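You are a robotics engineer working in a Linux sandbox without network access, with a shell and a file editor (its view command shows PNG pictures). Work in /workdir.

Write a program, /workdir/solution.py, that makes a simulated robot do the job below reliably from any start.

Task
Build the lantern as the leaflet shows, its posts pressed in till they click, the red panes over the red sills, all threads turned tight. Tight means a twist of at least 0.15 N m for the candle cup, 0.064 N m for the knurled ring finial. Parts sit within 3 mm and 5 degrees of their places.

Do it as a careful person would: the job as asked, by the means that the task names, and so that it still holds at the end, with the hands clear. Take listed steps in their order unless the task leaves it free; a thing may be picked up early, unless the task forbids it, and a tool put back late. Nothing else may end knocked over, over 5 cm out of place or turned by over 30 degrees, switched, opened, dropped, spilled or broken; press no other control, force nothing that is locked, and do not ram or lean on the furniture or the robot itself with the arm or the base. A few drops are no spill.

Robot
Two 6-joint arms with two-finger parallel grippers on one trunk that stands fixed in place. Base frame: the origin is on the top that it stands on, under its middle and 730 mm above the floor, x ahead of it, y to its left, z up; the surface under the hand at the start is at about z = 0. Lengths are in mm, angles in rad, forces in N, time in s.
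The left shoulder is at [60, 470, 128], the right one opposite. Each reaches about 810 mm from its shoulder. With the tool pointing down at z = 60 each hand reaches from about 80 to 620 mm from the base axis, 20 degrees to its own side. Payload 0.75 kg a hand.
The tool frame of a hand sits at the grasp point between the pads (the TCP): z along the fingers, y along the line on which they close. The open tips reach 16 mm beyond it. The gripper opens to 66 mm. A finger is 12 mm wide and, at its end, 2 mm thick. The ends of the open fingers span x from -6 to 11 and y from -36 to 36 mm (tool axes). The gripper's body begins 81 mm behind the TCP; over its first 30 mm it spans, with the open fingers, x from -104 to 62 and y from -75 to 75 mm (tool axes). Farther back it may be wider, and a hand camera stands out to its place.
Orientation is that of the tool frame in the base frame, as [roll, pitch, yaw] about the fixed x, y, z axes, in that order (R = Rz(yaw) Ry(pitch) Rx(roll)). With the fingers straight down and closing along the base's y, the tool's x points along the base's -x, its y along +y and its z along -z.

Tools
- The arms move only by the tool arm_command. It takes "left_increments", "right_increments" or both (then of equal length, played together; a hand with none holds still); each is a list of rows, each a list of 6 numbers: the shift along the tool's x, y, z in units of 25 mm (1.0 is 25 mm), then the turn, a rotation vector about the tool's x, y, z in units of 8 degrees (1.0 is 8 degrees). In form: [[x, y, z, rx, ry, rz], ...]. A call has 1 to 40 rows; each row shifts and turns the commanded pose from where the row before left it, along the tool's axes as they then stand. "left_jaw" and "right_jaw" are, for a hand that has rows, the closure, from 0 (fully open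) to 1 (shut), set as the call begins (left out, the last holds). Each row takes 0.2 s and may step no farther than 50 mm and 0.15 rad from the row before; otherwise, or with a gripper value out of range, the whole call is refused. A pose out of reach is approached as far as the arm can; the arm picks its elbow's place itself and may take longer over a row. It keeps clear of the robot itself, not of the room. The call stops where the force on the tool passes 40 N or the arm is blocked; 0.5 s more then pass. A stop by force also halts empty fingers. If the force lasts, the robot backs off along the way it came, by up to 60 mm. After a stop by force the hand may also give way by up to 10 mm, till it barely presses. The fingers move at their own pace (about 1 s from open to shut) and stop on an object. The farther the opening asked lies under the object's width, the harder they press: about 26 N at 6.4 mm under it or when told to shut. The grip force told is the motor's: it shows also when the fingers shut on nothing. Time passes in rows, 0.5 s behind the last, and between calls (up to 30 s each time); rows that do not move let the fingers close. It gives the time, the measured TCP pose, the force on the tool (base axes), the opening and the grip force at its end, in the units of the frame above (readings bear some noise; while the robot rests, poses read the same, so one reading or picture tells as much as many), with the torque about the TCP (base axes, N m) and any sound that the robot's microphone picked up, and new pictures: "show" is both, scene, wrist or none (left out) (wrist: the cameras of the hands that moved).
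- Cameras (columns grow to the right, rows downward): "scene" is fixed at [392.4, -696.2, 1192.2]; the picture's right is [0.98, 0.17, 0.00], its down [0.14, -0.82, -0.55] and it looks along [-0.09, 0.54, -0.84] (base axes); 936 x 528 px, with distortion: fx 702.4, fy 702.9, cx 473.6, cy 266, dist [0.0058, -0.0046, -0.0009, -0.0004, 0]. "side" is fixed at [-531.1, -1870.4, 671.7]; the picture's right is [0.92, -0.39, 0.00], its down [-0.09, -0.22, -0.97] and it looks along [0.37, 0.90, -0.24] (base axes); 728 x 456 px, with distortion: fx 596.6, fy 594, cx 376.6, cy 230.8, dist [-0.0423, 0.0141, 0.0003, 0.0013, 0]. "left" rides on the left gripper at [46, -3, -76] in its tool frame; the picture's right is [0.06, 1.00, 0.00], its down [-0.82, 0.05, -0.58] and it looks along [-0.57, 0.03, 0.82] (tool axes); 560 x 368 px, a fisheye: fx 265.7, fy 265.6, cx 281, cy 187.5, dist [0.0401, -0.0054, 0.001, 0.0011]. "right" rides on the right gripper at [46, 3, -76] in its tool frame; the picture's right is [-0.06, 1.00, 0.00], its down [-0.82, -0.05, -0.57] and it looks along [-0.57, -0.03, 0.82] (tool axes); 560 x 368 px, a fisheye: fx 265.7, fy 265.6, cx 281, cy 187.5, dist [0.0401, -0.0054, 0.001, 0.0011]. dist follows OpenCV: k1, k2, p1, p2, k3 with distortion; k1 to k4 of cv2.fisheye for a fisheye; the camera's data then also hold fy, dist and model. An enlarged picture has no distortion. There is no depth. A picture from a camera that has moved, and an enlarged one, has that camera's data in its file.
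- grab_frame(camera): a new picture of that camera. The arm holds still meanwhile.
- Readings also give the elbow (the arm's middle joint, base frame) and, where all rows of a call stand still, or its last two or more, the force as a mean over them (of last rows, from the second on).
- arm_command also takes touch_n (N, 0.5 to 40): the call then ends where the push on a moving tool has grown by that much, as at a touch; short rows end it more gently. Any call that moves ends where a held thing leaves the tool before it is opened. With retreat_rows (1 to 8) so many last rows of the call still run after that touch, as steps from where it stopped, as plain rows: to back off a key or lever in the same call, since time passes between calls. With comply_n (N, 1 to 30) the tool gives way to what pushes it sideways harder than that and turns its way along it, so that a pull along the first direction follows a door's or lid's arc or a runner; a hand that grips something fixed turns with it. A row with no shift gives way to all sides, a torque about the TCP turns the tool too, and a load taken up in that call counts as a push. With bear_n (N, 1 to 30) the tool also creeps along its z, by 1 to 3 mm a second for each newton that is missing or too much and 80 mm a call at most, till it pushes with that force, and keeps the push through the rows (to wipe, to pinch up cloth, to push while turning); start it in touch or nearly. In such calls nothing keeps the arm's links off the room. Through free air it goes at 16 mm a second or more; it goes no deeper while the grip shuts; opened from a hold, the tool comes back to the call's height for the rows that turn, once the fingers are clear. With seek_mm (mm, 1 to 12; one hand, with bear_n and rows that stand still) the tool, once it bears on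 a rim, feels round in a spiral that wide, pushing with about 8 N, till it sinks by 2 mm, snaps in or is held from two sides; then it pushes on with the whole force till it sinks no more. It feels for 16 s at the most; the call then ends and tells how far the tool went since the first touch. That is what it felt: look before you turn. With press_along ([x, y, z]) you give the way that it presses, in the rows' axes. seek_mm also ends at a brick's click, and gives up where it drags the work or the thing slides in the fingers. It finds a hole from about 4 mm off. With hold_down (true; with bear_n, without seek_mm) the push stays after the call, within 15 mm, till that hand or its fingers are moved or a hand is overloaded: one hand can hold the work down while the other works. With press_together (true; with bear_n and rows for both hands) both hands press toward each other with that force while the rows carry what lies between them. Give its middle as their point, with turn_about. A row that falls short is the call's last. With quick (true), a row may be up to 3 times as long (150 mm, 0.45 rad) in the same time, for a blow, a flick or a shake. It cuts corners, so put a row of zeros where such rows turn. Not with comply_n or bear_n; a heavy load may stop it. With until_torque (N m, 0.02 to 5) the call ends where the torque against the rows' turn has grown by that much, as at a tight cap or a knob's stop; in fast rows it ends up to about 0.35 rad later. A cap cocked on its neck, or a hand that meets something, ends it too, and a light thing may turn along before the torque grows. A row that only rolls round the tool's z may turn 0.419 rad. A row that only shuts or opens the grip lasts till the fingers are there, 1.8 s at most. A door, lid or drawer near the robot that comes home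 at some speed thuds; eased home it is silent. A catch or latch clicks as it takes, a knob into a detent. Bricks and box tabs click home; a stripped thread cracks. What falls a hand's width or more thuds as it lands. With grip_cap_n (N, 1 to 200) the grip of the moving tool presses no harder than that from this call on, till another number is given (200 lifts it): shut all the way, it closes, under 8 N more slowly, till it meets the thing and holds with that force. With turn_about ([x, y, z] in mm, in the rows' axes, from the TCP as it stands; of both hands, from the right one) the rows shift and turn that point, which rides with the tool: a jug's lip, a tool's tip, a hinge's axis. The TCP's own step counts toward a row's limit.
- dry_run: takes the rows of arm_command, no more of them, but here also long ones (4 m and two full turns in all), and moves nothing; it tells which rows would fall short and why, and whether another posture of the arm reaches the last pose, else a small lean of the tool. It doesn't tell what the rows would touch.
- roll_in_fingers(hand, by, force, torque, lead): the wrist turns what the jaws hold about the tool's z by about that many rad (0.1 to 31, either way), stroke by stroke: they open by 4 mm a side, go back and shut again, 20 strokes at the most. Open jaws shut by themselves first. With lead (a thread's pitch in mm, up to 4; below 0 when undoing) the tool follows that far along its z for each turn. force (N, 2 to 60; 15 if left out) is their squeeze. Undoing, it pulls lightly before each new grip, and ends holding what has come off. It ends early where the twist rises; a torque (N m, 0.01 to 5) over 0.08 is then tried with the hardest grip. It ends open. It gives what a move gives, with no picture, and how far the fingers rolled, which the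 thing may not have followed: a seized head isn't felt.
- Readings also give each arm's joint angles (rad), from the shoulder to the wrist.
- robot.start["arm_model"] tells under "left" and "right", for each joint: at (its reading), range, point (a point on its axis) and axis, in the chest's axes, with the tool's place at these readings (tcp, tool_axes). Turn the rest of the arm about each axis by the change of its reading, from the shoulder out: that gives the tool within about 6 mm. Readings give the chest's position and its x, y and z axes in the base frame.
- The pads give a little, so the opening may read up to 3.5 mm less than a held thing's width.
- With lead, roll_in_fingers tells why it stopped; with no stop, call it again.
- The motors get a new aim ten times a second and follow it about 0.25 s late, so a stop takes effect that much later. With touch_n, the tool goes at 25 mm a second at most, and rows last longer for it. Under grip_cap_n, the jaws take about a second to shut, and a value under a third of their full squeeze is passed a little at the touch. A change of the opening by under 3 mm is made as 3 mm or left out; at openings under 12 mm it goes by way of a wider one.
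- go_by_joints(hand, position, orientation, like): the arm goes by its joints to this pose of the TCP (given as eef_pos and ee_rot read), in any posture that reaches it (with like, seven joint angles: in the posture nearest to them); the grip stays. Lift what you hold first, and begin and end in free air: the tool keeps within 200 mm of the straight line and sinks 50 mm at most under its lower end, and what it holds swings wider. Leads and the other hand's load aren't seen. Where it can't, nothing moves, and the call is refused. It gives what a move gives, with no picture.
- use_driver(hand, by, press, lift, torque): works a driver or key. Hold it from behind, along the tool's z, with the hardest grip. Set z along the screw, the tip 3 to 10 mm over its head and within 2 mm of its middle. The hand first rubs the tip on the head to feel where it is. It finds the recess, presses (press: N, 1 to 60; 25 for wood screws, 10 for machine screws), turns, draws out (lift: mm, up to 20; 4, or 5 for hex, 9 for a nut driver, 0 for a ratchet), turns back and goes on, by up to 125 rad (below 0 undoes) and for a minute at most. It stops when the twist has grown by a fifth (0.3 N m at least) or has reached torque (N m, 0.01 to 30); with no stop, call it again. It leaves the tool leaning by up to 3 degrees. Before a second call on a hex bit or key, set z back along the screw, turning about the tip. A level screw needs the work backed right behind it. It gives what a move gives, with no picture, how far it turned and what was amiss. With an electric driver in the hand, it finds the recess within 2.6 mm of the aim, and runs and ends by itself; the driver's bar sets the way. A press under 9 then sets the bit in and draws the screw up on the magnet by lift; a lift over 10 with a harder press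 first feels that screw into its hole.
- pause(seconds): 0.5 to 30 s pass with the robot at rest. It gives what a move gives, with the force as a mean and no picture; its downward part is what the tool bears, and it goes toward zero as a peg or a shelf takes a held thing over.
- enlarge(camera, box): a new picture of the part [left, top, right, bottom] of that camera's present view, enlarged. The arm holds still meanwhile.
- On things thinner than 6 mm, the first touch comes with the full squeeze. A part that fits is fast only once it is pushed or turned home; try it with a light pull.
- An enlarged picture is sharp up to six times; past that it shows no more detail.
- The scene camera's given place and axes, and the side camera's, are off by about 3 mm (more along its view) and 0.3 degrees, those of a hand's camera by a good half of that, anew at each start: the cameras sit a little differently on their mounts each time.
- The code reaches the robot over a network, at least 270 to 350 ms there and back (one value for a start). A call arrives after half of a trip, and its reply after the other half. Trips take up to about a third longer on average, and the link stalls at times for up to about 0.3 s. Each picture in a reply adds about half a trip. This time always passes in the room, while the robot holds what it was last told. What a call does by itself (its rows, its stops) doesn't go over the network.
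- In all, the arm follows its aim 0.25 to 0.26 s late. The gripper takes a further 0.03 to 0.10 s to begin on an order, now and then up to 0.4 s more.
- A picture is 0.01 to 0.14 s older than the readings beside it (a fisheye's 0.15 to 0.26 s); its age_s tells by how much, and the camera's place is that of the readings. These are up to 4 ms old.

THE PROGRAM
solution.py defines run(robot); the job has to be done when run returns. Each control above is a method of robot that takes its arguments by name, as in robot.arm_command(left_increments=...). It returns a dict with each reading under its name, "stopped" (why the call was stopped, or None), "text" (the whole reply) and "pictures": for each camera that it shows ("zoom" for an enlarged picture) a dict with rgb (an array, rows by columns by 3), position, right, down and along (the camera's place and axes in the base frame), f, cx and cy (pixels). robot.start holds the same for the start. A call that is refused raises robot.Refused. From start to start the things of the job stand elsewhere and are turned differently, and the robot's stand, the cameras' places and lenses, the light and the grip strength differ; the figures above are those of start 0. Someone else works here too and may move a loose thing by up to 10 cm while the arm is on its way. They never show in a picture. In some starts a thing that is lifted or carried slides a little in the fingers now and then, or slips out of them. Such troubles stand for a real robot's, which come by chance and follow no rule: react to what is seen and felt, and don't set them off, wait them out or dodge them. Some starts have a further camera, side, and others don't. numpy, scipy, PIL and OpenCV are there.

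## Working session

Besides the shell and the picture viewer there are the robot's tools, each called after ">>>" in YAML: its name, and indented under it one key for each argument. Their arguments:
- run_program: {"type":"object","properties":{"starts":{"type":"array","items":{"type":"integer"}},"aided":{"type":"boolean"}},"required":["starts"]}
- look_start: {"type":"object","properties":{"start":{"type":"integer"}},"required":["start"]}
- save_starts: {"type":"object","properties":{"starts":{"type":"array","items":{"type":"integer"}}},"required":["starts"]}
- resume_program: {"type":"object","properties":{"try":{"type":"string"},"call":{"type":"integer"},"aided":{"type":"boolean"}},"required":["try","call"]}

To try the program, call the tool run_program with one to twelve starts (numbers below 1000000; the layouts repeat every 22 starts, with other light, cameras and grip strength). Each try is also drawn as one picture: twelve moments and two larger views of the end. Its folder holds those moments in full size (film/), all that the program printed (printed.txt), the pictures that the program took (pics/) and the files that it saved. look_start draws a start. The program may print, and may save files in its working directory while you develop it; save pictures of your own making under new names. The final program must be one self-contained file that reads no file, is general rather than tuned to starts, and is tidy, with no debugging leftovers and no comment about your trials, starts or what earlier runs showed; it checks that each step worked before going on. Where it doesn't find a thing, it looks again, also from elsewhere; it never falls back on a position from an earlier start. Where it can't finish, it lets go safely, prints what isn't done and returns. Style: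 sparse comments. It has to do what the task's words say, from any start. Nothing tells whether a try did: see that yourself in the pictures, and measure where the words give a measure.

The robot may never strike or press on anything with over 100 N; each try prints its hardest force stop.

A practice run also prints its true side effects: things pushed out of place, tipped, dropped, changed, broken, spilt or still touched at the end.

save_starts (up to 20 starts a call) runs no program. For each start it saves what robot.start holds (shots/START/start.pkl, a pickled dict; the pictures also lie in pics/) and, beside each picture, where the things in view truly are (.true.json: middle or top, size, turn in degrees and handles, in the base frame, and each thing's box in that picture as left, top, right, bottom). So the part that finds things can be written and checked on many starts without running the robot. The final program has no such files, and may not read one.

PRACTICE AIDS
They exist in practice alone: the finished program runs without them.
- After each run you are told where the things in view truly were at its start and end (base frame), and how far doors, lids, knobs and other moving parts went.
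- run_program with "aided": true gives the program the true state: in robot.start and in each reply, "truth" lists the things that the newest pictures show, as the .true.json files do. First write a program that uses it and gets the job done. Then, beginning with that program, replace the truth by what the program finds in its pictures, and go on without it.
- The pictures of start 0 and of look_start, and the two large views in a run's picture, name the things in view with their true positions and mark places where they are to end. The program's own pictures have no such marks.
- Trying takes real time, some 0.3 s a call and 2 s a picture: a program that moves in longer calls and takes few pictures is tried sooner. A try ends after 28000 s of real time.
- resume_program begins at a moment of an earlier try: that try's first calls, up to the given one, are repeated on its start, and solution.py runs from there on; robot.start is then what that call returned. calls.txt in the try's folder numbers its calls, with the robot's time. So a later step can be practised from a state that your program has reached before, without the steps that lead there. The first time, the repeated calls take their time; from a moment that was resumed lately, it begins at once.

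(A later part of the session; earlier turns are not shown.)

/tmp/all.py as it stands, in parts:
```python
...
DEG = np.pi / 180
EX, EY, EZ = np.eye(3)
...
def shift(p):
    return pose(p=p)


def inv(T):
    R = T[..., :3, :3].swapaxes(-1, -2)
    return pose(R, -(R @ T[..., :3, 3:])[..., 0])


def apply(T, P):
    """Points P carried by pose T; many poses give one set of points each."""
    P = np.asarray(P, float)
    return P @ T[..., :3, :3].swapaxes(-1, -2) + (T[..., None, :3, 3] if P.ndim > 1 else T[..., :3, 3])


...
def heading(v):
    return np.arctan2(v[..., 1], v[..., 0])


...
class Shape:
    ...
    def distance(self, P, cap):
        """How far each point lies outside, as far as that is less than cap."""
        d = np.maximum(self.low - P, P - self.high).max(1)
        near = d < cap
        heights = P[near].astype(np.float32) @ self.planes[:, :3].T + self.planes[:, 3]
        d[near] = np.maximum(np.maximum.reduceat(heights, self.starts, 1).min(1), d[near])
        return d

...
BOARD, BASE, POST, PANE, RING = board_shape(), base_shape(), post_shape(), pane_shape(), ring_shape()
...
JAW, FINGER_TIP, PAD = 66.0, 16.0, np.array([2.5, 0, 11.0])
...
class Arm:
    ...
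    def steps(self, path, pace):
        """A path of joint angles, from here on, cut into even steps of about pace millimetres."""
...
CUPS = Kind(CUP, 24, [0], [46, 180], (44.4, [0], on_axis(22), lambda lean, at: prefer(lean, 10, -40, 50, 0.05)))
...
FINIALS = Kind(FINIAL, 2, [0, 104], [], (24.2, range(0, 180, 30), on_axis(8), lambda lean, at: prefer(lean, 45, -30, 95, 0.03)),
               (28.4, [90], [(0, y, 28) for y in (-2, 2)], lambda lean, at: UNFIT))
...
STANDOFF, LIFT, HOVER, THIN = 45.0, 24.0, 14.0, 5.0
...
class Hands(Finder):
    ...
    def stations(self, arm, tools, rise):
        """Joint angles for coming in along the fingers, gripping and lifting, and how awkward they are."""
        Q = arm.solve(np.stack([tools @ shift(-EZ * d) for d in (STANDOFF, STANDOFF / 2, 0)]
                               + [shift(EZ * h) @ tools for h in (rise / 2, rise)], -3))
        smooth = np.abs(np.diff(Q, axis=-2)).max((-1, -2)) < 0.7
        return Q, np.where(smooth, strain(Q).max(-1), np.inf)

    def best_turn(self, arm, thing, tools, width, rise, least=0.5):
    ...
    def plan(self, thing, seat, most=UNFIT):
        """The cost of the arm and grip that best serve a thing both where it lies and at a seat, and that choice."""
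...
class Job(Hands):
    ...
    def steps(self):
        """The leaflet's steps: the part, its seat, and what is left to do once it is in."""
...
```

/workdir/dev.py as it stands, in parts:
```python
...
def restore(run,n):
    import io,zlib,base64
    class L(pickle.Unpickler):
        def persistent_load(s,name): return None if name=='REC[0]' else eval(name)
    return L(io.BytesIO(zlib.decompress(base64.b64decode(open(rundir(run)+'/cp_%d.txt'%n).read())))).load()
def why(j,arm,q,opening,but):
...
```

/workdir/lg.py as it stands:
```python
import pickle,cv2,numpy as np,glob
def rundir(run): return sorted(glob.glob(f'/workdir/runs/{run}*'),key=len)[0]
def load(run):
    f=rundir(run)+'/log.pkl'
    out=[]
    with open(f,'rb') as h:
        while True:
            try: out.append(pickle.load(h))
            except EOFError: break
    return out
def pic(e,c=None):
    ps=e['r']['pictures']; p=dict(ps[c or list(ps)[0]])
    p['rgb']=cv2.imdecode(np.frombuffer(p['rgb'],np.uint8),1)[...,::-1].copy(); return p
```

View /workdir/v/a.png

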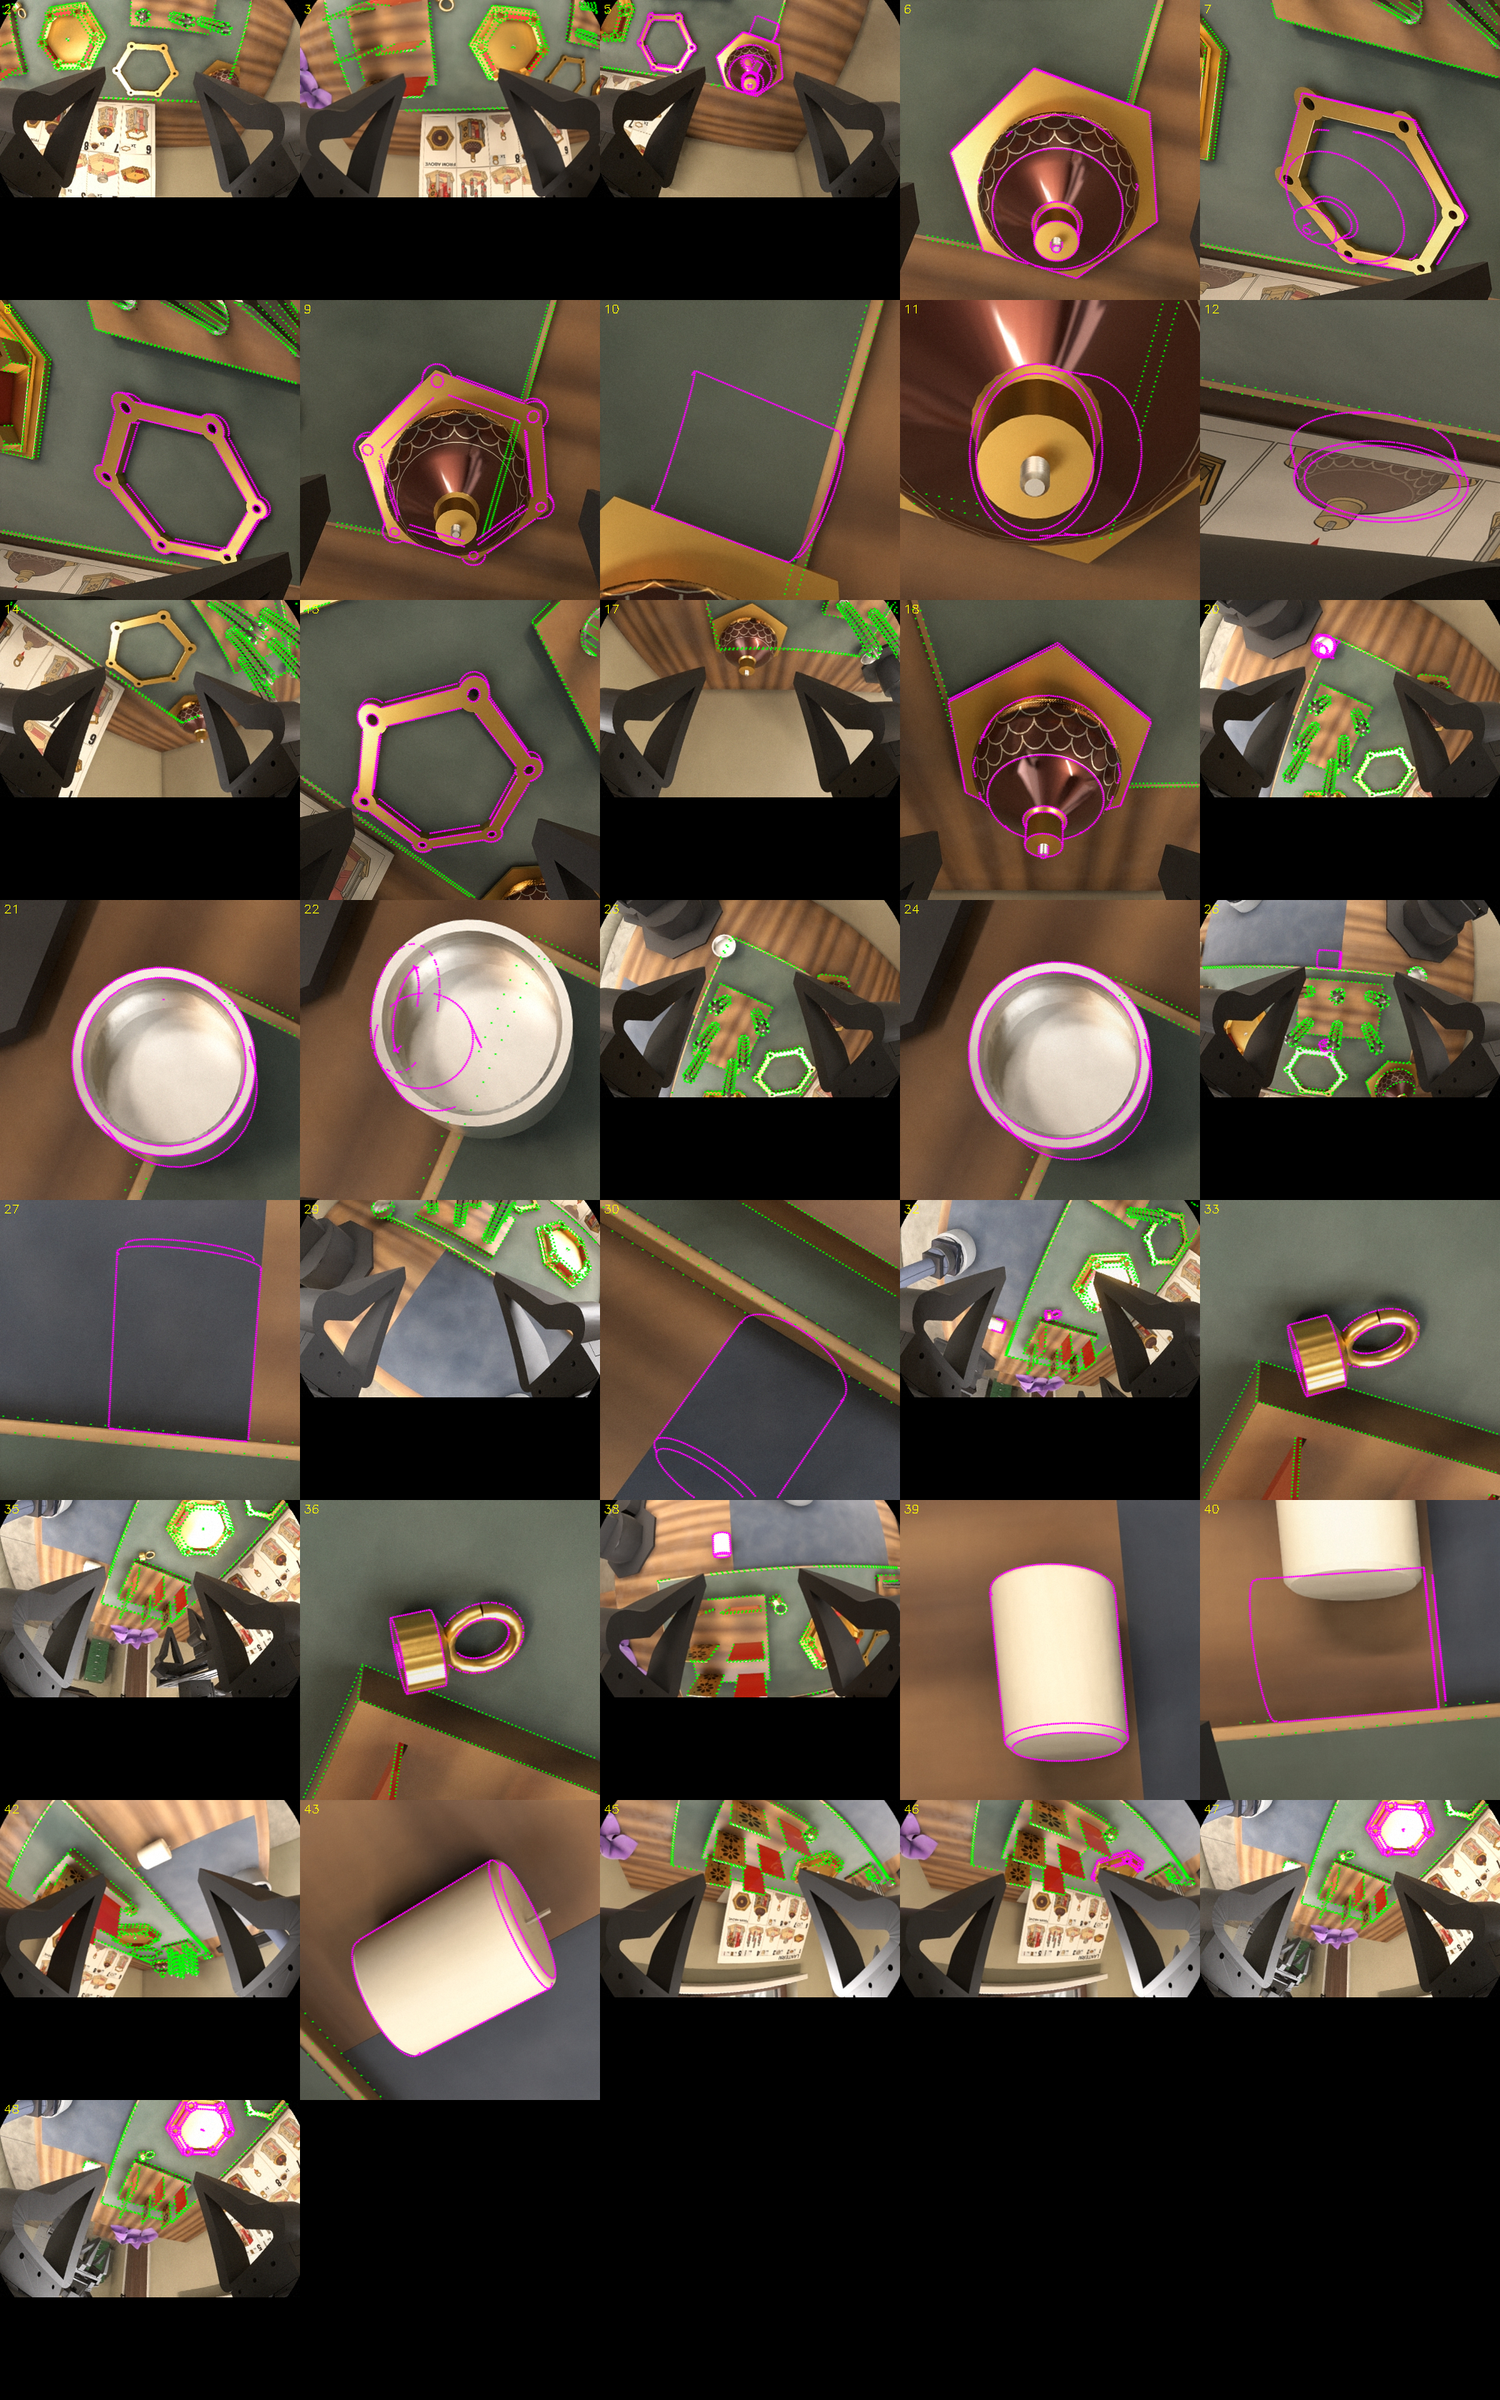

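```bash
cd /workdir && export OMP_NUM_THREADS=1 OPENBLAS_NUM_THREADS=1 && python - <<'E'
from dev import *
j=restore('018_start51',47)
f=j.loose[3]; print(f.T, f.centre, j.arms[0].chain.shoulder)
seat=next(j.steps())[1]
print('now',j.plan(f,seat)[0])
for arm in j.arms[:1]:
    for G,w,c in CUPS.grips:
        tools=f.T@CUPS.turns@G
        Q,b=j.stations(arm,tools,LIFT)
        r,t=j.best_turn(arm,f,tools,w,LIFT)
        k=np.argsort(tools[:,2,2])[0]
        print(arm.name,'lean %.0f'%(np.arctan2(G[0,2],-G[2,2])/DEG),'cost %.1f'%c,'there %.1f'%r,'reach',np.isfinite(b).sum(), [(int(i),why(j,arm,Q[i,2],spare(w),[f])[0]) for i in np.flatnonzero(np.isfinite(b))][:30:3])
j=restore('018_start39',48); f=j.finial
for sp in (18,12,8,6):
  spare=lambda w:min(w+sp,JAW); o=[]
  for arm in j.arms:
    for G,w,c in FINIALS.grips:
        r,t=j.best_turn(arm,f,f.T@FINIALS.turns@G,w,LIFT)
        if t is not None: o.append('%s w%d l%.0f y%.0f c%.0f'%(arm.name[0],w,np.arccos(np.clip(-G[2,2],-1,1))/DEG,heading(G[:3,1])/DEG,c+r))
  print(sp,o)
E
python runv.py 018_start51 "[20,21,22,26,27]" "cols=3,w=480" >/dev/null
```

```text
[[ -0.01   0.7   -0.72 230.5 ]
 [ -1.     0.02   0.04 461.08]
 [  0.04   0.72   0.7    7.86]
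 [  0.     0.     0.     1.  ]] [219.76 461.67  18.32] [ 59.91 470.01 128.  ]
now 100.0
left lean -170 cost 100.0 there inf reach 0 []
left lean -160 cost 100.0 there inf reach 0 []
left lean -150 cost 100.0 there inf reach 0 []
left lean -140 cost 100.0 there inf reach 0 []
left lean -130 cost 100.0 there inf reach 6 [(3, (-34.9, 'palm', 'room')), (6, (-33.6, 'palm', 'room'))]
left lean -120 cost 100.0 there inf reach 12 [(0, (-35.0, 'f2', 'room')), (3, (-34.6, 'palm', 'room')), (6, (-34.8, 'palm', 'room')), (9, (-34.6, 'palm', 'room'))]
left lean -110 cost 100.0 there inf reach 15 [(0, (-35.0, 'f2', 'room')), (3, (-34.9, 'palm', 'room')), (6, (-34.9, 'palm', 'room')), (9, (-33.9, 'palm', 'room')), (12, (-49.1, 'fore', 'room'))]
left lean -100 cost 100.0 there inf reach 16 [(0, (-35.0, 'palm', 'room')), (3, (-34.8, 'palm', 'room')), (6, (-11.8, 'palm', 'room')), (9, (-33.8, 'palm', 'room')), (12, (-49.9, 'up', 'room')), (23, (-34.9, 'palm', 'room'))]
left lean -90 cost 100.0 there inf reach 17 [(0, (-34.1, 'palm', 'room')), (3, (-17.6, 'palm', 'room')), (6, (3.7, 'palm', 'board')), (9, (-26.1, 'fore', 'room')), (12, (-49.8, 'fore', 'room')), (22, (-35.0, 'fore', 'room'))]
left lean -80 cost 100.0 there 1.1 reach 18 [(0, (-35.0, 'palm', 'room')), (3, (-4.0, 'palm', 'board')), (6, (10.3, 'f2', 'board')), (9, (-26.7, 'palm', 'room')), (12, (-49.3, 'up', 'room')), (21, (-34.9, 'f2', 'room'))]
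left lean -70 cost 100.0 there 1.0 reach 19 [(0, (-33.9, 'palm', 'room')), (3, (-0.1, 'palm', 'post')), (6, (11.1, 'f2', 'board')), (9, (-23.5, 'palm', 'room')), (12, (-49.7, 'palm', 'room')), (15, (-49.7, 'fore', 'room')), (23, (-35.0, 'palm', 'room'))]
left lean -60 cost 100.0 there 1.0 reach 20 [(0, (-26.7, 'palm', 'room')), (3, (-2.2, 'palm', 'post')), (6, (10.6, 'f2', 'board')), (9, (-14.7, 'palm', 'room')), (12, (-49.6, 'palm', 'room')), (15, (-49.7, 'up', 'room')), (22, (-34.8, 'palm', 'room'))]
left lean -50 cost 100.0 there inf reach 17 [(0, (-9.7, 'palm', 'room')), (3, (-3.6, 'palm', 'post')), (6, (10.5, 'f2', 'board')), (9, (-0.7, 'palm', 'room')), (12, (-31.8, 'palm', 'room')), (22, (-34.3, 'palm', 'room'))]
left lean -40 cost 2.5 there inf reach 11 [(1, (-3.0, 'f2', 'room')), (4, (6.8, 'palm', 'post')), (7, (10.8, 'f1', 'room')), (10, (-1.7, 'f1', 'room'))]
left lean -30 cost 2.0 there inf reach 0 []
left lean -20 cost 1.5 there inf reach 0 []
left lean -10 cost 1.0 there inf reach 0 []
left lean 0 cost 0.5 there inf reach 0 []
left lean 10 cost 0.0 there inf reach 0 []
left lean 20 cost 0.5 there inf reach 0 []
left lean 30 cost 1.0 there inf reach 0 []
left lean 40 cost 1.5 there inf reach 8 [(13, (-44.9, 'palm', 'ped')), (16, (-27.9, 'palm', 'ped')), (22, (-40.6, 'palm', 'ped'))]
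left lean 50 cost 2.0 there inf reach 13 [(0, (-35.4, 'palm', 'ped')), (11, (-38.7, 'palm', 'ped')), (14, (-21.3, 'palm', 'ped')), (20, (-10.9, 'palm', 'ped')), (23, (-28.6, 'palm', 'ped'))]
left lean 60 cost 100.0 there inf reach 17 [(0, (-45.0, 'palm', 'room')), (3, (-50.7, 'palm', 'ped')), (10, (-34.6, 'palm', 'room')), (13, (-11.9, 'palm', 'ped')), (16, (7.0, 'f1', 'room')), (22, (-35.6, 'palm', 'room'))]
left lean 70 cost 100.0 there inf reach 16 [(0, (-49.9, 'fore', 'room')), (3, (-49.0, 'fore', 'room')), (11, (-34.2, 'palm', 'room')), (14, (-1.6, 'f1', 'room')), (20, (4.2, 'f2', 'room')), (23, (-49.9, 'palm', 'room'))]
left lean 80 cost 100.0 there inf reach 14 [(0, (-50.0, 'palm', 'room')), (9, (-35.0, 'fore', 'room')), (12, (-34.4, 'palm', 'room')), (15, (-0.2, 'palm', 'post')), (22, (-49.5, 'palm', 'room'))]
left lean 90 cost 100.0 there inf reach 13 [(0, (-49.8, 'fore', 'room')), (10, (-35.0, 'palm', 'room')), (13, (-26.4, 'palm', 'room')), (16, (-2.0, 'palm', 'post')), (23, (-49.7, 'palm', 'room'))]
left lean 100 cost 100.0 there inf reach 12 [(0, (-49.5, 'up', 'room')), (11, (-34.9, 'f1', 'room')), (14, (-17.7, 'palm', 'room')), (21, (-26.7, 'palm', 'room'))]
left lean 110 cost 100.0 there inf reach 11 [(0, (-49.7, 'fore', 'room')), (12, (-34.8, 'f1', 'room')), (15, (-12.8, 'palm', 'room')), (22, (-49.2, 'palm', 'room'))]
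left lean 120 cost 100.0 there inf reach 8 [(12, (-34.8, 'f1', 'room')), (15, (-26.3, 'palm', 'room')), (22, (-34.9, 'palm', 'room'))]
left lean 130 cost 100.0 there inf reach 2 [(16, (-34.6, 'palm', 'room'))]
left lean 140 cost 100.0 there inf reach 0 []
left lean 150 cost 100.0 there inf reach 0 []
left lean 160 cost 100.0 there inf reach 0 []
left lean 170 cost 100.0 there inf reach 0 []
left lean 180 cost 100.0 there inf reach 0 []
18 ['l w24 l110 y150 c108', 'r w24 l110 y150 c107']
12 ['l w24 l110 y150 c108', 'r w24 l110 y150 c107']
8 ['l w24 l110 y150 c108', 'r w24 l110 y150 c107']
6 ['l w24 l110 y150 c108', 'r w24 l110 y150 c107']
```

View /workdir/v/a.png

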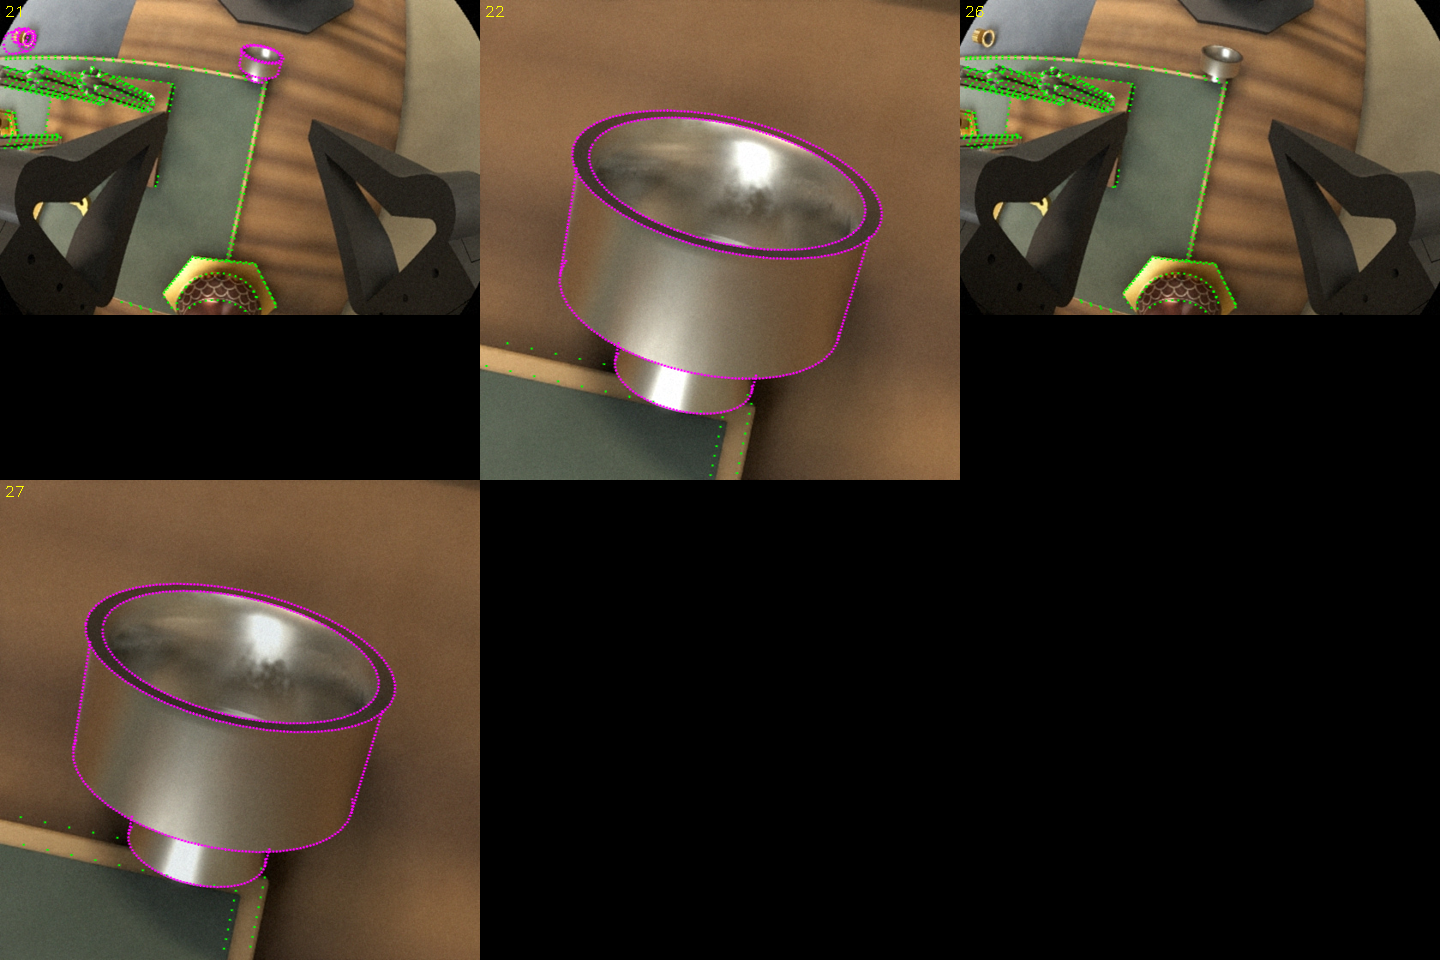

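```bash
cd /workdir && export OMP_NUM_THREADS=1 OPENBLAS_NUM_THREADS=1 && python - <<'E'
from dev import *
j=restore('018_start39',48); f=j.finial
print('gap to board/rack',BOARD.distance(apply(inv(j.things[0].T)@shift(EZ*3)@f.T,f.shape.points),50).min(), apply(inv(j.things[0].T)@f.T,[[0,0,0],[0,0,8],[0,0,28]]))
arm=j.arms[1]
for G,w,c in FINIALS.grips:
    for t in FINIALS.turns:
        T=f.T@t@G
        if T[2,2]<-0.75:
            Q,b=j.stations(arm,T,LIFT)
            if np.isfinite(b): print('w%d l%.0f y%.0f c%.0f'%(w,np.arctan2(G[:3,2]@np.cross(G[:3,1],EZ),-G[2,2])/DEG,heading(G[:3,1])/DEG-90,c),'roll %.0f'%(np.arcsin(T[2,1])/DEG),[why(j,arm,Q[2],w+s,[f])[0] for s in (18,8)],why(j,arm,Q[0],w+18,[f])[0])
E
grep -h "FOUND finial" runs/01[5678]*/log.txt
```

```text
gap to board/rack 3.84999942779541 [[-102.61 -142.03   15.27]
 [ -95.9  -138.15   13.3 ]
 [ -79.12 -128.43    8.39]]
w24 l-140 y60 c100 roll 16 [(-2.6, 'f1', 'board'), (0.4, 'f1', 'board')] (13.2, 'f1', 'red pane')
w24 l-130 y60 c100 roll 16 [(-1.3, 'f1', 'board'), (0.4, 'f1', 'board')] (10.3, 'f1', 'red pane')
w24 l-120 y60 c100 roll 16 [(-0.3, 'f1', 'board'), (0.6, 'f1', 'board')] (10.3, 'f1', 'red pane')
w24 l-110 y60 c100 roll 16 [(-0.2, 'f1', 'board'), (1.0, 'f1', 'board')] (10.5, 'f1', 'red pane')
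w24 l-100 y60 c100 roll 16 [(-0.3, 'f1', 'board'), (1.5, 'f1', 'board')] (14.7, 'f1', 'red pane')
w24 l-90 y60 c100 roll 16 [(-0.2, 'f1', 'board'), (2.7, 'f1', 'board')] (20.9, 'f1', 'red pane')
w24 l-80 y60 c100 roll 16 [(-0.0, 'f1', 'board'), (2.1, 'f2', 'board')] (29.8, 'f1', 'red pane')
w24 l80 y60 c1 roll -16 [(0.4, 'f2', 'board'), (2.1, 'f1', 'board')] (30.0, 'f2', 'red pane')
w24 l90 y60 c1 roll -16 [(0.4, 'f2', 'board'), (2.4, 'f2', 'board')] (23.1, 'f2', 'red pane')
w24 l100 y60 c100 roll -16 [(0.5, 'f2', 'board'), (1.8, 'f2', 'board')] (15.0, 'f2', 'red pane')
w24 l110 y60 c100 roll -16 [(0.7, 'f2', 'board'), (1.4, 'f2', 'board')] (10.3, 'f2', 'red pane')
w24 l120 y60 c100 roll -16 [(0.0, 'f2', 'board'), (1.1, 'f2', 'board')] (10.9, 'f2', 'red pane')
w24 l130 y60 c100 roll -16 [(-1.2, 'f2', 'board'), (0.9, 'f2', 'board')] (9.9, 'f2', 'red pane')
w24 l140 y60 c100 roll -16 [(-2.4, 'f2', 'board'), (0.8, 'f2', 'board')] (12.9, 'f2', 'red pane')
w24 l-140 y90 c100 roll -13 [(-7.7, 'f1', 'board'), (-6.6, 'palm', 'candle')] (6.8, 'f1', 'red pane')
w24 l-130 y90 c100 roll -13 [(-8.9, 'f1', 'board'), (-4.5, 'f1', 'board')] (-1.0, 'f1', 'red pane')
w24 l-120 y90 c100 roll -13 [(-8.1, 'f1', 'board'), (-4.7, 'f1', 'board')] (-0.6, 'f1', 'red pane')
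w24 l-110 y90 c100 roll -13 [(-6.2, 'f1', 'board'), (-4.6, 'f1', 'board')] (-0.9, 'f1', 'red pane')
w24 l-100 y90 c100 roll -13 [(-5.3, 'f1', 'board'), (-3.4, 'f1', 'board')] (3.6, 'f1', 'red pane')
w24 l-90 y90 c100 roll -13 [(-4.7, 'f1', 'board'), (-2.0, 'f1', 'board')] (1.5, 'f1', 'red pane')
w24 l-80 y90 c100 roll -13 [(-4.5, 'f1', 'board'), (-0.9, 'f1', 'board')] (1.6, 'f1', 'red pane')
w24 l-70 y90 c100 roll -13 [(-4.3, 'f1', 'board'), (-1.0, 'palm', 'red pane')] (0.5, 'f1', 'red pane')
w24 l70 y90 c1 roll 13 [(-4.0, 'f2', 'board'), (-0.7, 'f2', 'board')] (-1.0, 'f2', 'red pane')
w24 l80 y90 c1 roll 13 [(-4.2, 'f2', 'board'), (-1.3, 'f2', 'board')] (0.5, 'f2', 'red pane')
w24 l90 y90 c1 roll 13 [(-4.2, 'f2', 'board'), (-2.3, 'f2', 'board')] (0.3, 'f2', 'red pane')
w24 l100 y90 c100 roll 13 [(-4.6, 'f2', 'board'), (-3.5, 'f2', 'board')] (5.2, 'f2', 'red pane')
w24 l110 y90 c100 roll 13 [(-6.1, 'f2', 'board'), (-4.1, 'f2', 'board')] (-0.9, 'f2', 'red pane')
w24 l120 y90 c100 roll 13 [(-7.8, 'f2', 'board'), (-4.3, 'f2', 'board')] (-0.7, 'f2', 'red pane')
w24 l130 y90 c100 roll 13 [(-8.6, 'f2', 'board'), (-6.2, 'f2', 'board')] (-0.9, 'f2', 'red pane')
w24 l140 y90 c100 roll 13 [(-9.7, 'f2', 'board'), (-6.9, 'f2', 'board')] (6.4, 'f2', 'red pane')
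w28 l-140 y90 c100 roll -13 [(-9.3, 'f1', 'board'), (-9.6, 'f1', 'board')] (-1.0, 'f1', 'red pane')
w28 l-140 y90 c100 roll -13 [(-9.3, 'f1', 'board'), (-6.7, 'f1', 'board')] (-0.9, 'f1', 'red pane')
w28 l-130 y90 c100 roll -13 [(-9.4, 'f1', 'board'), (-6.3, 'f1', 'board')] (-0.7, 'f1', 'red pane')
w28 l-130 y90 c100 roll -13 [(-5.6, 'f1', 'board'), (-4.5, 'f1', 'board')] (-0.6, 'f1', 'red pane')
w28 l-120 y90 c100 roll -13 [(-6.1, 'f1', 'board'), (-5.0, 'f1', 'board')] (-0.9, 'f1', 'red pane')
w28 l-120 y90 c100 roll -13 [(-3.1, 'f1', 'board'), (-1.2, 'f1', 'board')] (-0.8, 'f1', 'red pane')
w28 l-110 y90 c100 roll -13 [(-4.1, 'f1', 'board'), (-3.0, 'f1', 'board')] (4.0, 'f1', 'red pane')
w28 l-110 y90 c100 roll -13 [(-2.2, 'f1', 'board'), (-0.6, 'palm', 'red pane')] (5.4, 'f1', 'red pane')
w28 l-100 y90 c100 roll -13 [(-4.1, 'f1', 'board'), (-2.9, 'f1', 'board')] (-0.4, 'f1', 'red pane')
w28 l-100 y90 c100 roll -13 [(-1.3, 'f1', 'board'), (-0.7, 'palm', 'red pane')] (2.0, 'f1', 'red pane')
w28 l-90 y90 c100 roll -13 [(-4.9, 'f1', 'board'), (-3.8, 'f1', 'board')] (-0.9, 'f1', 'red pane')
w28 l-90 y90 c100 roll -13 [(-1.2, 'f1', 'board'), (-0.0, 'f1', 'board')] (-0.8, 'f1', 'red pane')
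w28 l-80 y90 c100 roll -13 [(-4.4, 'f1', 'board'), (-4.5, 'f1', 'board')] (-0.6, 'f1', 'red pane')
w28 l-80 y90 c100 roll -13 [(-1.8, 'f1', 'board'), (-0.7, 'f1', 'board')] (-0.6, 'f1', 'red pane')
w28 l-70 y90 c100 roll -13 [(-3.9, 'f1', 'board'), (-4.9, 'f1', 'board')] (-0.7, 'f1', 'red pane')
w28 l-70 y90 c100 roll -13 [(-2.3, 'f1', 'board'), (-1.2, 'f1', 'board')] (-0.1, 'palm', 'red pane')
w28 l70 y90 c100 roll 13 [(-2.3, 'f2', 'board'), (-1.2, 'f2', 'board')] (1.3, 'palm', 'red pane')
w28 l70 y90 c100 roll 13 [(-4.8, 'f2', 'board'), (-4.9, 'f2', 'board')] (1.3, 'f2', 'red pane')
w28 l80 y90 c100 roll 13 [(-1.8, 'f2', 'board'), (-0.7, 'f2', 'board')] (0.2, 'f2', 'red pane')
w28 l80 y90 c100 roll 13 [(-4.5, 'f2', 'board'), (-4.5, 'f2', 'board')] (1.3, 'f2', 'red pane')
w28 l90 y90 c100 roll 13 [(-1.8, 'f2', 'board'), (-0.3, 'palm', 'red pane')] (-0.3, 'f2', 'red pane')
w28 l90 y90 c100 roll 13 [(-4.9, 'f2', 'board'), (-3.8, 'f2', 'board')] (0.0, 'f2', 'red pane')
w28 l100 y90 c100 roll 13 [(-2.6, 'f2', 'board'), (-0.3, 'palm', 'red pane')] (0.9, 'f2', 'red pane')
w28 l100 y90 c100 roll 13 [(-4.1, 'f2', 'board'), (-2.9, 'f2', 'board')] (-0.4, 'f2', 'red pane')
w28 l110 y90 c100 roll 13 [(-3.1, 'f2', 'board'), (-0.1, 'palm', 'red pane')] (5.7, 'f2', 'red pane')
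w28 l110 y90 c100 roll 13 [(-4.7, 'f2', 'board'), (-3.0, 'f2', 'board')] (3.9, 'f2', 'red pane')
w28 l120 y90 c100 roll 13 [(-3.5, 'f2', 'board'), (-1.9, 'f2', 'board')] (-0.8, 'f2', 'red pane')
w28 l120 y90 c100 roll 13 [(-6.8, 'f2', 'board'), (-4.4, 'f2', 'board')] (-0.9, 'f2', 'red pane')
w28 l130 y90 c100 roll 13 [(-5.5, 'f2', 'board'), (-3.9, 'f2', 'board')] (-0.9, 'f2', 'red pane')
w28 l130 y90 c100 roll 13 [(-8.5, 'f2', 'board'), (-5.6, 'f2', 'board')] (-1.0, 'f2', 'red pane')
w28 l140 y90 c100 roll 13 [(-8.4, 'f2', 'board'), (-6.2, 'f2', 'board')] (-0.8, 'f2', 'red pane')
w28 l140 y90 c100 roll 13 [(-9.7, 'f2', 'board'), (-8.3, 'f2', 'board')] (-0.9, 'f2', 'red pane')
[22] FOUND finial (array([175.,  34.,  13.]), 105)
[82] FOUND finial (array([140., 172.,  14.]), 93)
[23] FOUND finial (array([174., -74.,  10.]), 104)
[62] FOUND finial (array([182.,  -0.,  10.]), 104)
[49] FOUND finial (array([208.,  -7.,  20.]), 106)
[75] FOUND finial (array([135., 175.,  12.]), 96)
[44] FOUND finial (array([223., 127.,  22.]), 104)
[70] FOUND finial (array([150., -61.,  12.]), 104)
[51] FOUND finial (array([235., -16.,  22.]), 104)
[68] FOUND finial (array([120., 149.,  10.]), 104)
[48] FOUND finial (array([273., -75.,  20.]), 104)
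[46] FOUND finial (array([160.,  86.,  11.]), 105)
[56] FOUND finial (array([228., -41.,  21.]), 104)
[65] FOUND finial (array([151., -61.,  11.]), 104)
[51] FOUND finial (array([184., -96.,  11.]), 104)
[64] FOUND finial (array([151., -60.,   9.]), 104)
[47] FOUND finial (array([182.,  91.,  11.]), 104)
```

```bash
cd /workdir && export OMP_NUM_THREADS=1 OPENBLAS_NUM_THREADS=1 && cat sw.py; for r in 34 37 39 46; do echo == $r; python sw.py 018_start$r 0 420 | tail -7 | cut -c1-260; done; for r in 35 47 40; do echo == $r fin; python sw.py 018_start$r 600 2000 | tail -12 | cut -c1-200; done
```

```text
import sys,re,glob
d=glob.glob('runs/%s*'%sys.argv[1])[0]; a,b=int(sys.argv[2]),int(sys.argv[3]); line=''
for l in open(d+'/log.txt'):
    m=re.match(r'\[(\d+)\] +(.*)',l)
    if not m or not a<=int(m[1])<=b: continue
    t=m[2].split()
    if t[0]=='=swing': line+=' '+t[1].replace('0.','.')
    elif t[0]=='=feel': line+='(%s)'%t[1].replace('0.','.')
    elif t[0]=='=measure': print(line); line='%s h=%s'%(m[1],t[1])
    elif t[0]=='=grip' and t[2]=='(0,': line+=' w'+t[-1]
    elif t[0]=='=stroke': line+=' -> %s/%s l%s lim %s'%(t[1],t[2],t[4],t[5].strip('[') or t[6])
    elif t[0] in('!','!!','=sight_in','=track'): line+=' |'+' '.join(t)[:90]
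print(line)
== 34
113 h=3.98 w43.0 .09 .03 .05 .07 .01 .01 .05 .04 .07 .03 .08 .08 .02 .06 .01 .03 .04 -> 18/18 l0 lim 0.22 -.04
136 h=3.26 w42.7 .06 .07 .04 .03 .07 .09 .04 .06 .06 .05 .02 .07 .05 .03 .02 .02 .04 -> 18/18 l0 lim 0.22 -.05
158 h=2.51 w41.8 .06 .07 .06 .03 .05 .06 .01 .03 .02 .07 .03 .03 .01 .11 .06 .08 .04 -> 18/18 l0 lim 0.22 -.00
182 h=1.73 w42.3 .08 .05 .05 .06 .05 .07 .04 .02 .05 .10 .04 .05 .01 .06 .03 .03 .04 -> 18/18 l0 lim 0.22 -.03
206 h=1.02 w42.1 .04 .08 .06 .05 .07 .07 .01 .01 .06 .05 .05 .05 .08 .06 .05 .06 .03 -> 18/18 l0 lim 0.22 .01
229 h=0.30 w42.3 .05 .07 .05 .22(.21) .42(.41) -> 5/18 l0 lim 0.22 .01
245 h=0.01 w42.8 .14 .33(.31) -> 2/18 l0 lim 0.22 |=sight_in candle cup True [ 0. 0. 0.1 -0.1 -0.1 0. ] |=track [ 1. 0.7 0. 0. 0. -1.3] |=sight_in candle True [-0. -0.2 -0.7 -0.7 -0.1 0. ] |=track [ 1. 0.7 0. 0. 0. -1.3] |!! left stopped: None heard: snap |=si
== 37
265 h=0.09 .05 .06 .01 .02 .03 .02 -.06
275 h=0.08 w42.3 .14 .12 -> 2/18 l0 lim 0.23 -.04 |! trouble in tighten the candle cup is not where it was |! trouble in screw_down the candle cup is not where it was |! trouble in mount the candle cup is not where it was |=track [ 9.5 3.8 0. 0. 0. -26.4] |=si
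289 h=-0.00 -.00 .02 .02 .02 -.00 .02 -.02
299 h=0.05 w41.7 .45(.40) -> 1/18 l0 lim 0.21 -.00 |! trouble in tighten the candle cup is not where it was |! trouble in screw_down the candle cup is not where it was |! trouble in mount the candle cup is not where it was |=track [ 10.5 5. 0. 0. 0. -34.8] |=s
315 h=0.06 .01 -.00 .01 .00 .03 .03 -.07
325 h=0.09 w42.8 .45(.41) -> 1/18 l0 lim 0.21 -.03
334 h=0.07 w42.8 .42(.40) -> 1/18 l0 lim 0.21 |=sight_in candle cup True [ 0. 0. -0. 0.2 0. 0. ] |=track [ 10.5 5. 0. 0. 0. -34.8] |=sight_in candle True [-0.1 0.5 -0.3 1.1 0.3 -0. ] |=track [ 10.5 5. 0. 0. 0. -34.8]
== 39
88 h=4.15 w43.0 .02 .05 .08 .10 .02 .09 .02 .03 .03 .05 .05 .03 .04 .05 .07 .03 .06 -> 18/18 l0 lim 0.22 .03
111 h=3.38 w42.7 .03 .07 .04 .07 .05 .08 .06 .06 .04 .04 .04 .05 .04 .09 .06 .05 .06 -> 18/18 l0 lim 0.22 -.00
134 h=2.52 w42.0 .02 .05 .01 .05 .01 .05 .06 .09 .05 .08 .07 .08 .04 .04 .06 .06 .08 -> 18/18 l0 lim 0.22 -.04
159 h=1.76 w42.0 .05 .05 .06 .06 .05 .03 .05 .06 .05 .05 .04 .06 .07 .04 .05 .03 .02 -> 18/18 l0 lim 0.22 -.01
181 h=1.03 w42.3 .03 .02 .07 .09 .09 .09 .10 .03 .04 .08 .08 .01 .06 .02 .12 .11 .02 -> 18/18 l0 lim 0.22 -.09
204 h=0.23 w41.6 .01 .07 .04 .24(.20) .39(.36) -> 5/18 l0 lim 0.22 -.01
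222 h=0.05 w43.0 .20 .25(.28) -> 2/18 l0 lim 0.22 |=sight_in candle cup True [ 0. 0.1 0.1 0. -0.1 0. ] |=track [ 1.7 3.9 0. 0. 0. -2.6] |=sight_in candle True [-0.6 -0.2 0. -0.9 0.4 0. ] |=track [ 1.7 3.9 0. 0. 0. -2.6] |!! left stopped: None heard: snap |=sig
== 46
102 h=3.94 w42.5 .03 .04 .06 .03 .07 .03 .05 .03 .05 .08 .04 .06 .08 .04 .03 .06 .08 -> 18/18 l0 lim 0.22 -.04
125 h=3.15 w41.6 .03 .05 .07 .07 -.00 .04 .05 .06 .04 .10 .07 .06 .01 .04 .07 .07 .07 -> 18/18 l0 lim 0.22 -.02
149 h=2.39 w42.0 .03 .04 .05 .03 .03 .03 .04 -.02 .05 .03 .04 .07 .06 .05 .01 .07 .07 -> 18/18 l0 lim 0.22 .01
173 h=1.67 w42.2 .06 .01 .07 .06 .02 .04 .02 .02 .04 .03 .05 .04 .02 .02 .05 .03 .05 -> 18/18 l0 lim 0.22 -.04
198 h=0.91 w42.2 .06 .07 .00 .09 .04 .03 .00 .04 .05 .08 .04 .02 .04 .05 .06 .07 .05 -> 18/18 l0 lim 0.22 -.02
223 h=0.12 w42.0 .05 .08 .04 .17 .29(.27) -> 5/18 l0 lim 0.22 -.00
238 h=-0.12 w42.9 .19 .43(.41) -> 2/18 l0 lim 0.22 |=sight_in candle cup True [ 0. 0. 0. 0. -0.2 0. ] |=track [ 3.7 -0.4 0. 0. 0. -3.1] |=sight_in candle True [-0.7 0.1 0.3 0.4 1.7 0. ] |=track [ 3.7 -0.4 0. 0. 0. -3.1] |!! left stopped: None heard: snap |=sig
== 35 fin
893 h=4.64 w22.9 .08 .05 .04 .02 .02 .03 .11 .09 .08 -> 10/10 l20 lim 0.15 -.06
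909 h=4.10 w23.5 .04 .03 .07 .03 .03 .09 .06 .09 .07 -> 10/10 l20 lim 0.15 -.02
924 h=3.88 w24.8 .03 .06 .04 .03 .03 .03 .11 .10 .08 -> 10/10 l20 lim 0.15 -.09
937 h=3.50 w23.1 -.01 .06 .02 .04 .05 .09 .08 .11 .09 -> 10/10 l20 lim 0.15 -.10
951 h=3.09 w23.1 .06 .07 .04 .04 .04 .06 .06 .06 .13 -> 10/10 l20 lim 0.15 -.08
964 h=2.53 w23.5 .07 .03 .03 .01 .06 .10 .07 .11 .07 -> 10/10 l20 lim 0.15 -.06
977 h=2.18 w23.5 .07 .06 .04 .03 -.02 .06 .07 .09 .09 -> 10/10 l20 lim 0.15 -.07
991 h=1.57 w23.9 .05 -.00 .03 .05 .04 .09 .09 .10 .11 -> 10/10 l20 lim 0.15 -.04
1004 h=1.43 w24.6 .06 .06 .06 .06 .05 .04 .05 .09 .07 -> 10/10 l20 lim 0.15 .00
1017 h=0.69 w23.5 .05 .02 .05 .04 .00 .07 .07 .12 .08 -> 10/10 l20 lim 0.15 -.05
1030 h=0.41 w22.9 .07 .07 .03 .05 .12 .28(.29) -> 6/10 l20 lim 0.15 -.05
1043 h=0.53 w23.7 .26(.22) -> 1/10 l20 lim 0.15 |=sight_in finial True [-0.1 -0.1 0.4 0.1 0.5 -0. ] |=track [ 1.9 -0.4 0. 0. 0. -1.7]
== 47 fin
1022 h=6.42 .16 .11 .01 .09 .06 .16 -.15
1031 h=6.50 w23.5 .12 .06 .08 .04 .08 .10 .13 .13 -> 9/9 l40 lim 0.26 -.19
1045 h=6.19 w22.7 .14 .13 .05 .01 .06 .09 .13 .14 -> 9/9 l40 lim 0.26 -.12
1060 h=5.71 w23.0 .13 .10 .09 .04 .09 .09 .11 -.01 -> 9/9 l40 lim 0.26 -.16
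1074 h=5.42 w23.5 .10 .06 .04 .02 .08 .12 .13 .14 -> 9/9 l40 lim 0.26 -.14
1087 h=5.00 w23.8 .14 .10 .09 .06 -.02 .04 .18 .16 -> 9/9 l40 lim 0.26 -.15
1099 h=4.73 w23.6 .17 .11 .06 .03 .08 .10 .15 .07 -> 9/9 l40 lim 0.26 -.15
1111 h=4.28 w23.2 .15 .12 .06 .03 .10 .13 .14 .17 -> 9/9 l40 lim 0.26 -.14
1125 h=3.95 w22.8 .14 .13 .09 .04 .07 .06 .15 .16 -> 9/9 l40 lim 0.26 -.13
1140 h=3.66 w23.5 .15 .15 .08 .05 .06 .09 .17 .14 -> 9/9 l40 lim 0.26 -.19
1154 h=3.36 w24.2 .13 .10 .07 .03 .07 .15 .13 .16 -> 9/9 l40 lim 0.26 -.11
1166 h=3.05 w23.6 .14 .12 .06
== 40 fin
883 h=5.32 w23.2 .12 .11 .07 .06 .03 .04 .12 .11 .15 -> 10/10 l40 lim 0.2 -.15
899 h=4.98 w23.2 .12 .10 .10 .04 .04 .10 .14 .15 .15 -> 10/10 l40 lim 0.2 -.13
914 h=4.66 w23.0 .13 .08 .07 .01 .01 .07 .10 .06 .13 -> 10/10 l40 lim 0.2 -.14
930 h=4.23 w22.8 .14 .10 .10 .05 .06 .09 .14 .13 .13 -> 10/10 l40 lim 0.2 -.11
946 h=3.96 w23.2 .11 .12 .06 .05 .04 .12 .11 .12 .19 -> 10/10 l40 lim 0.2 -.11
961 h=3.57 w23.0 .15 .14 .08 .04 .05 .08 .11 .22(.21) -> 8/10 l40 lim 0.2 -.13
978 h=3.26 w23.0 .16 .12 .06 -.00 .03 .09 .13 .14 .14 -> 10/10 l40 lim 0.2 -.11
994 h=2.86 w23.0 .14 .08 .11 .02 .06 .03 .12 .15 .17 -> 10/10 l40 lim 0.2 -.12
1009 h=2.46 w23.5 .12 .09 .13 .03 .02 .06 .14 .16 .12 -> 10/10 l40 lim 0.2 -.03
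1025 h=2.15 w23.2 .18 .11 .13 .00 .03 .12 .11 .11 .12 -> 10/10 l40 lim 0.2 -.13
1038 h=1.80 w23.0 .12 .10 .06 .05 .05 .01 .09 .14 .12 -> 10/10 l40 lim 0.2 -.14
1052 h=1.57 w22.8 .14 .10 .10 .05 .04 .05 .12 .13 .15 -> 10/10 l40 lim 0.2
```

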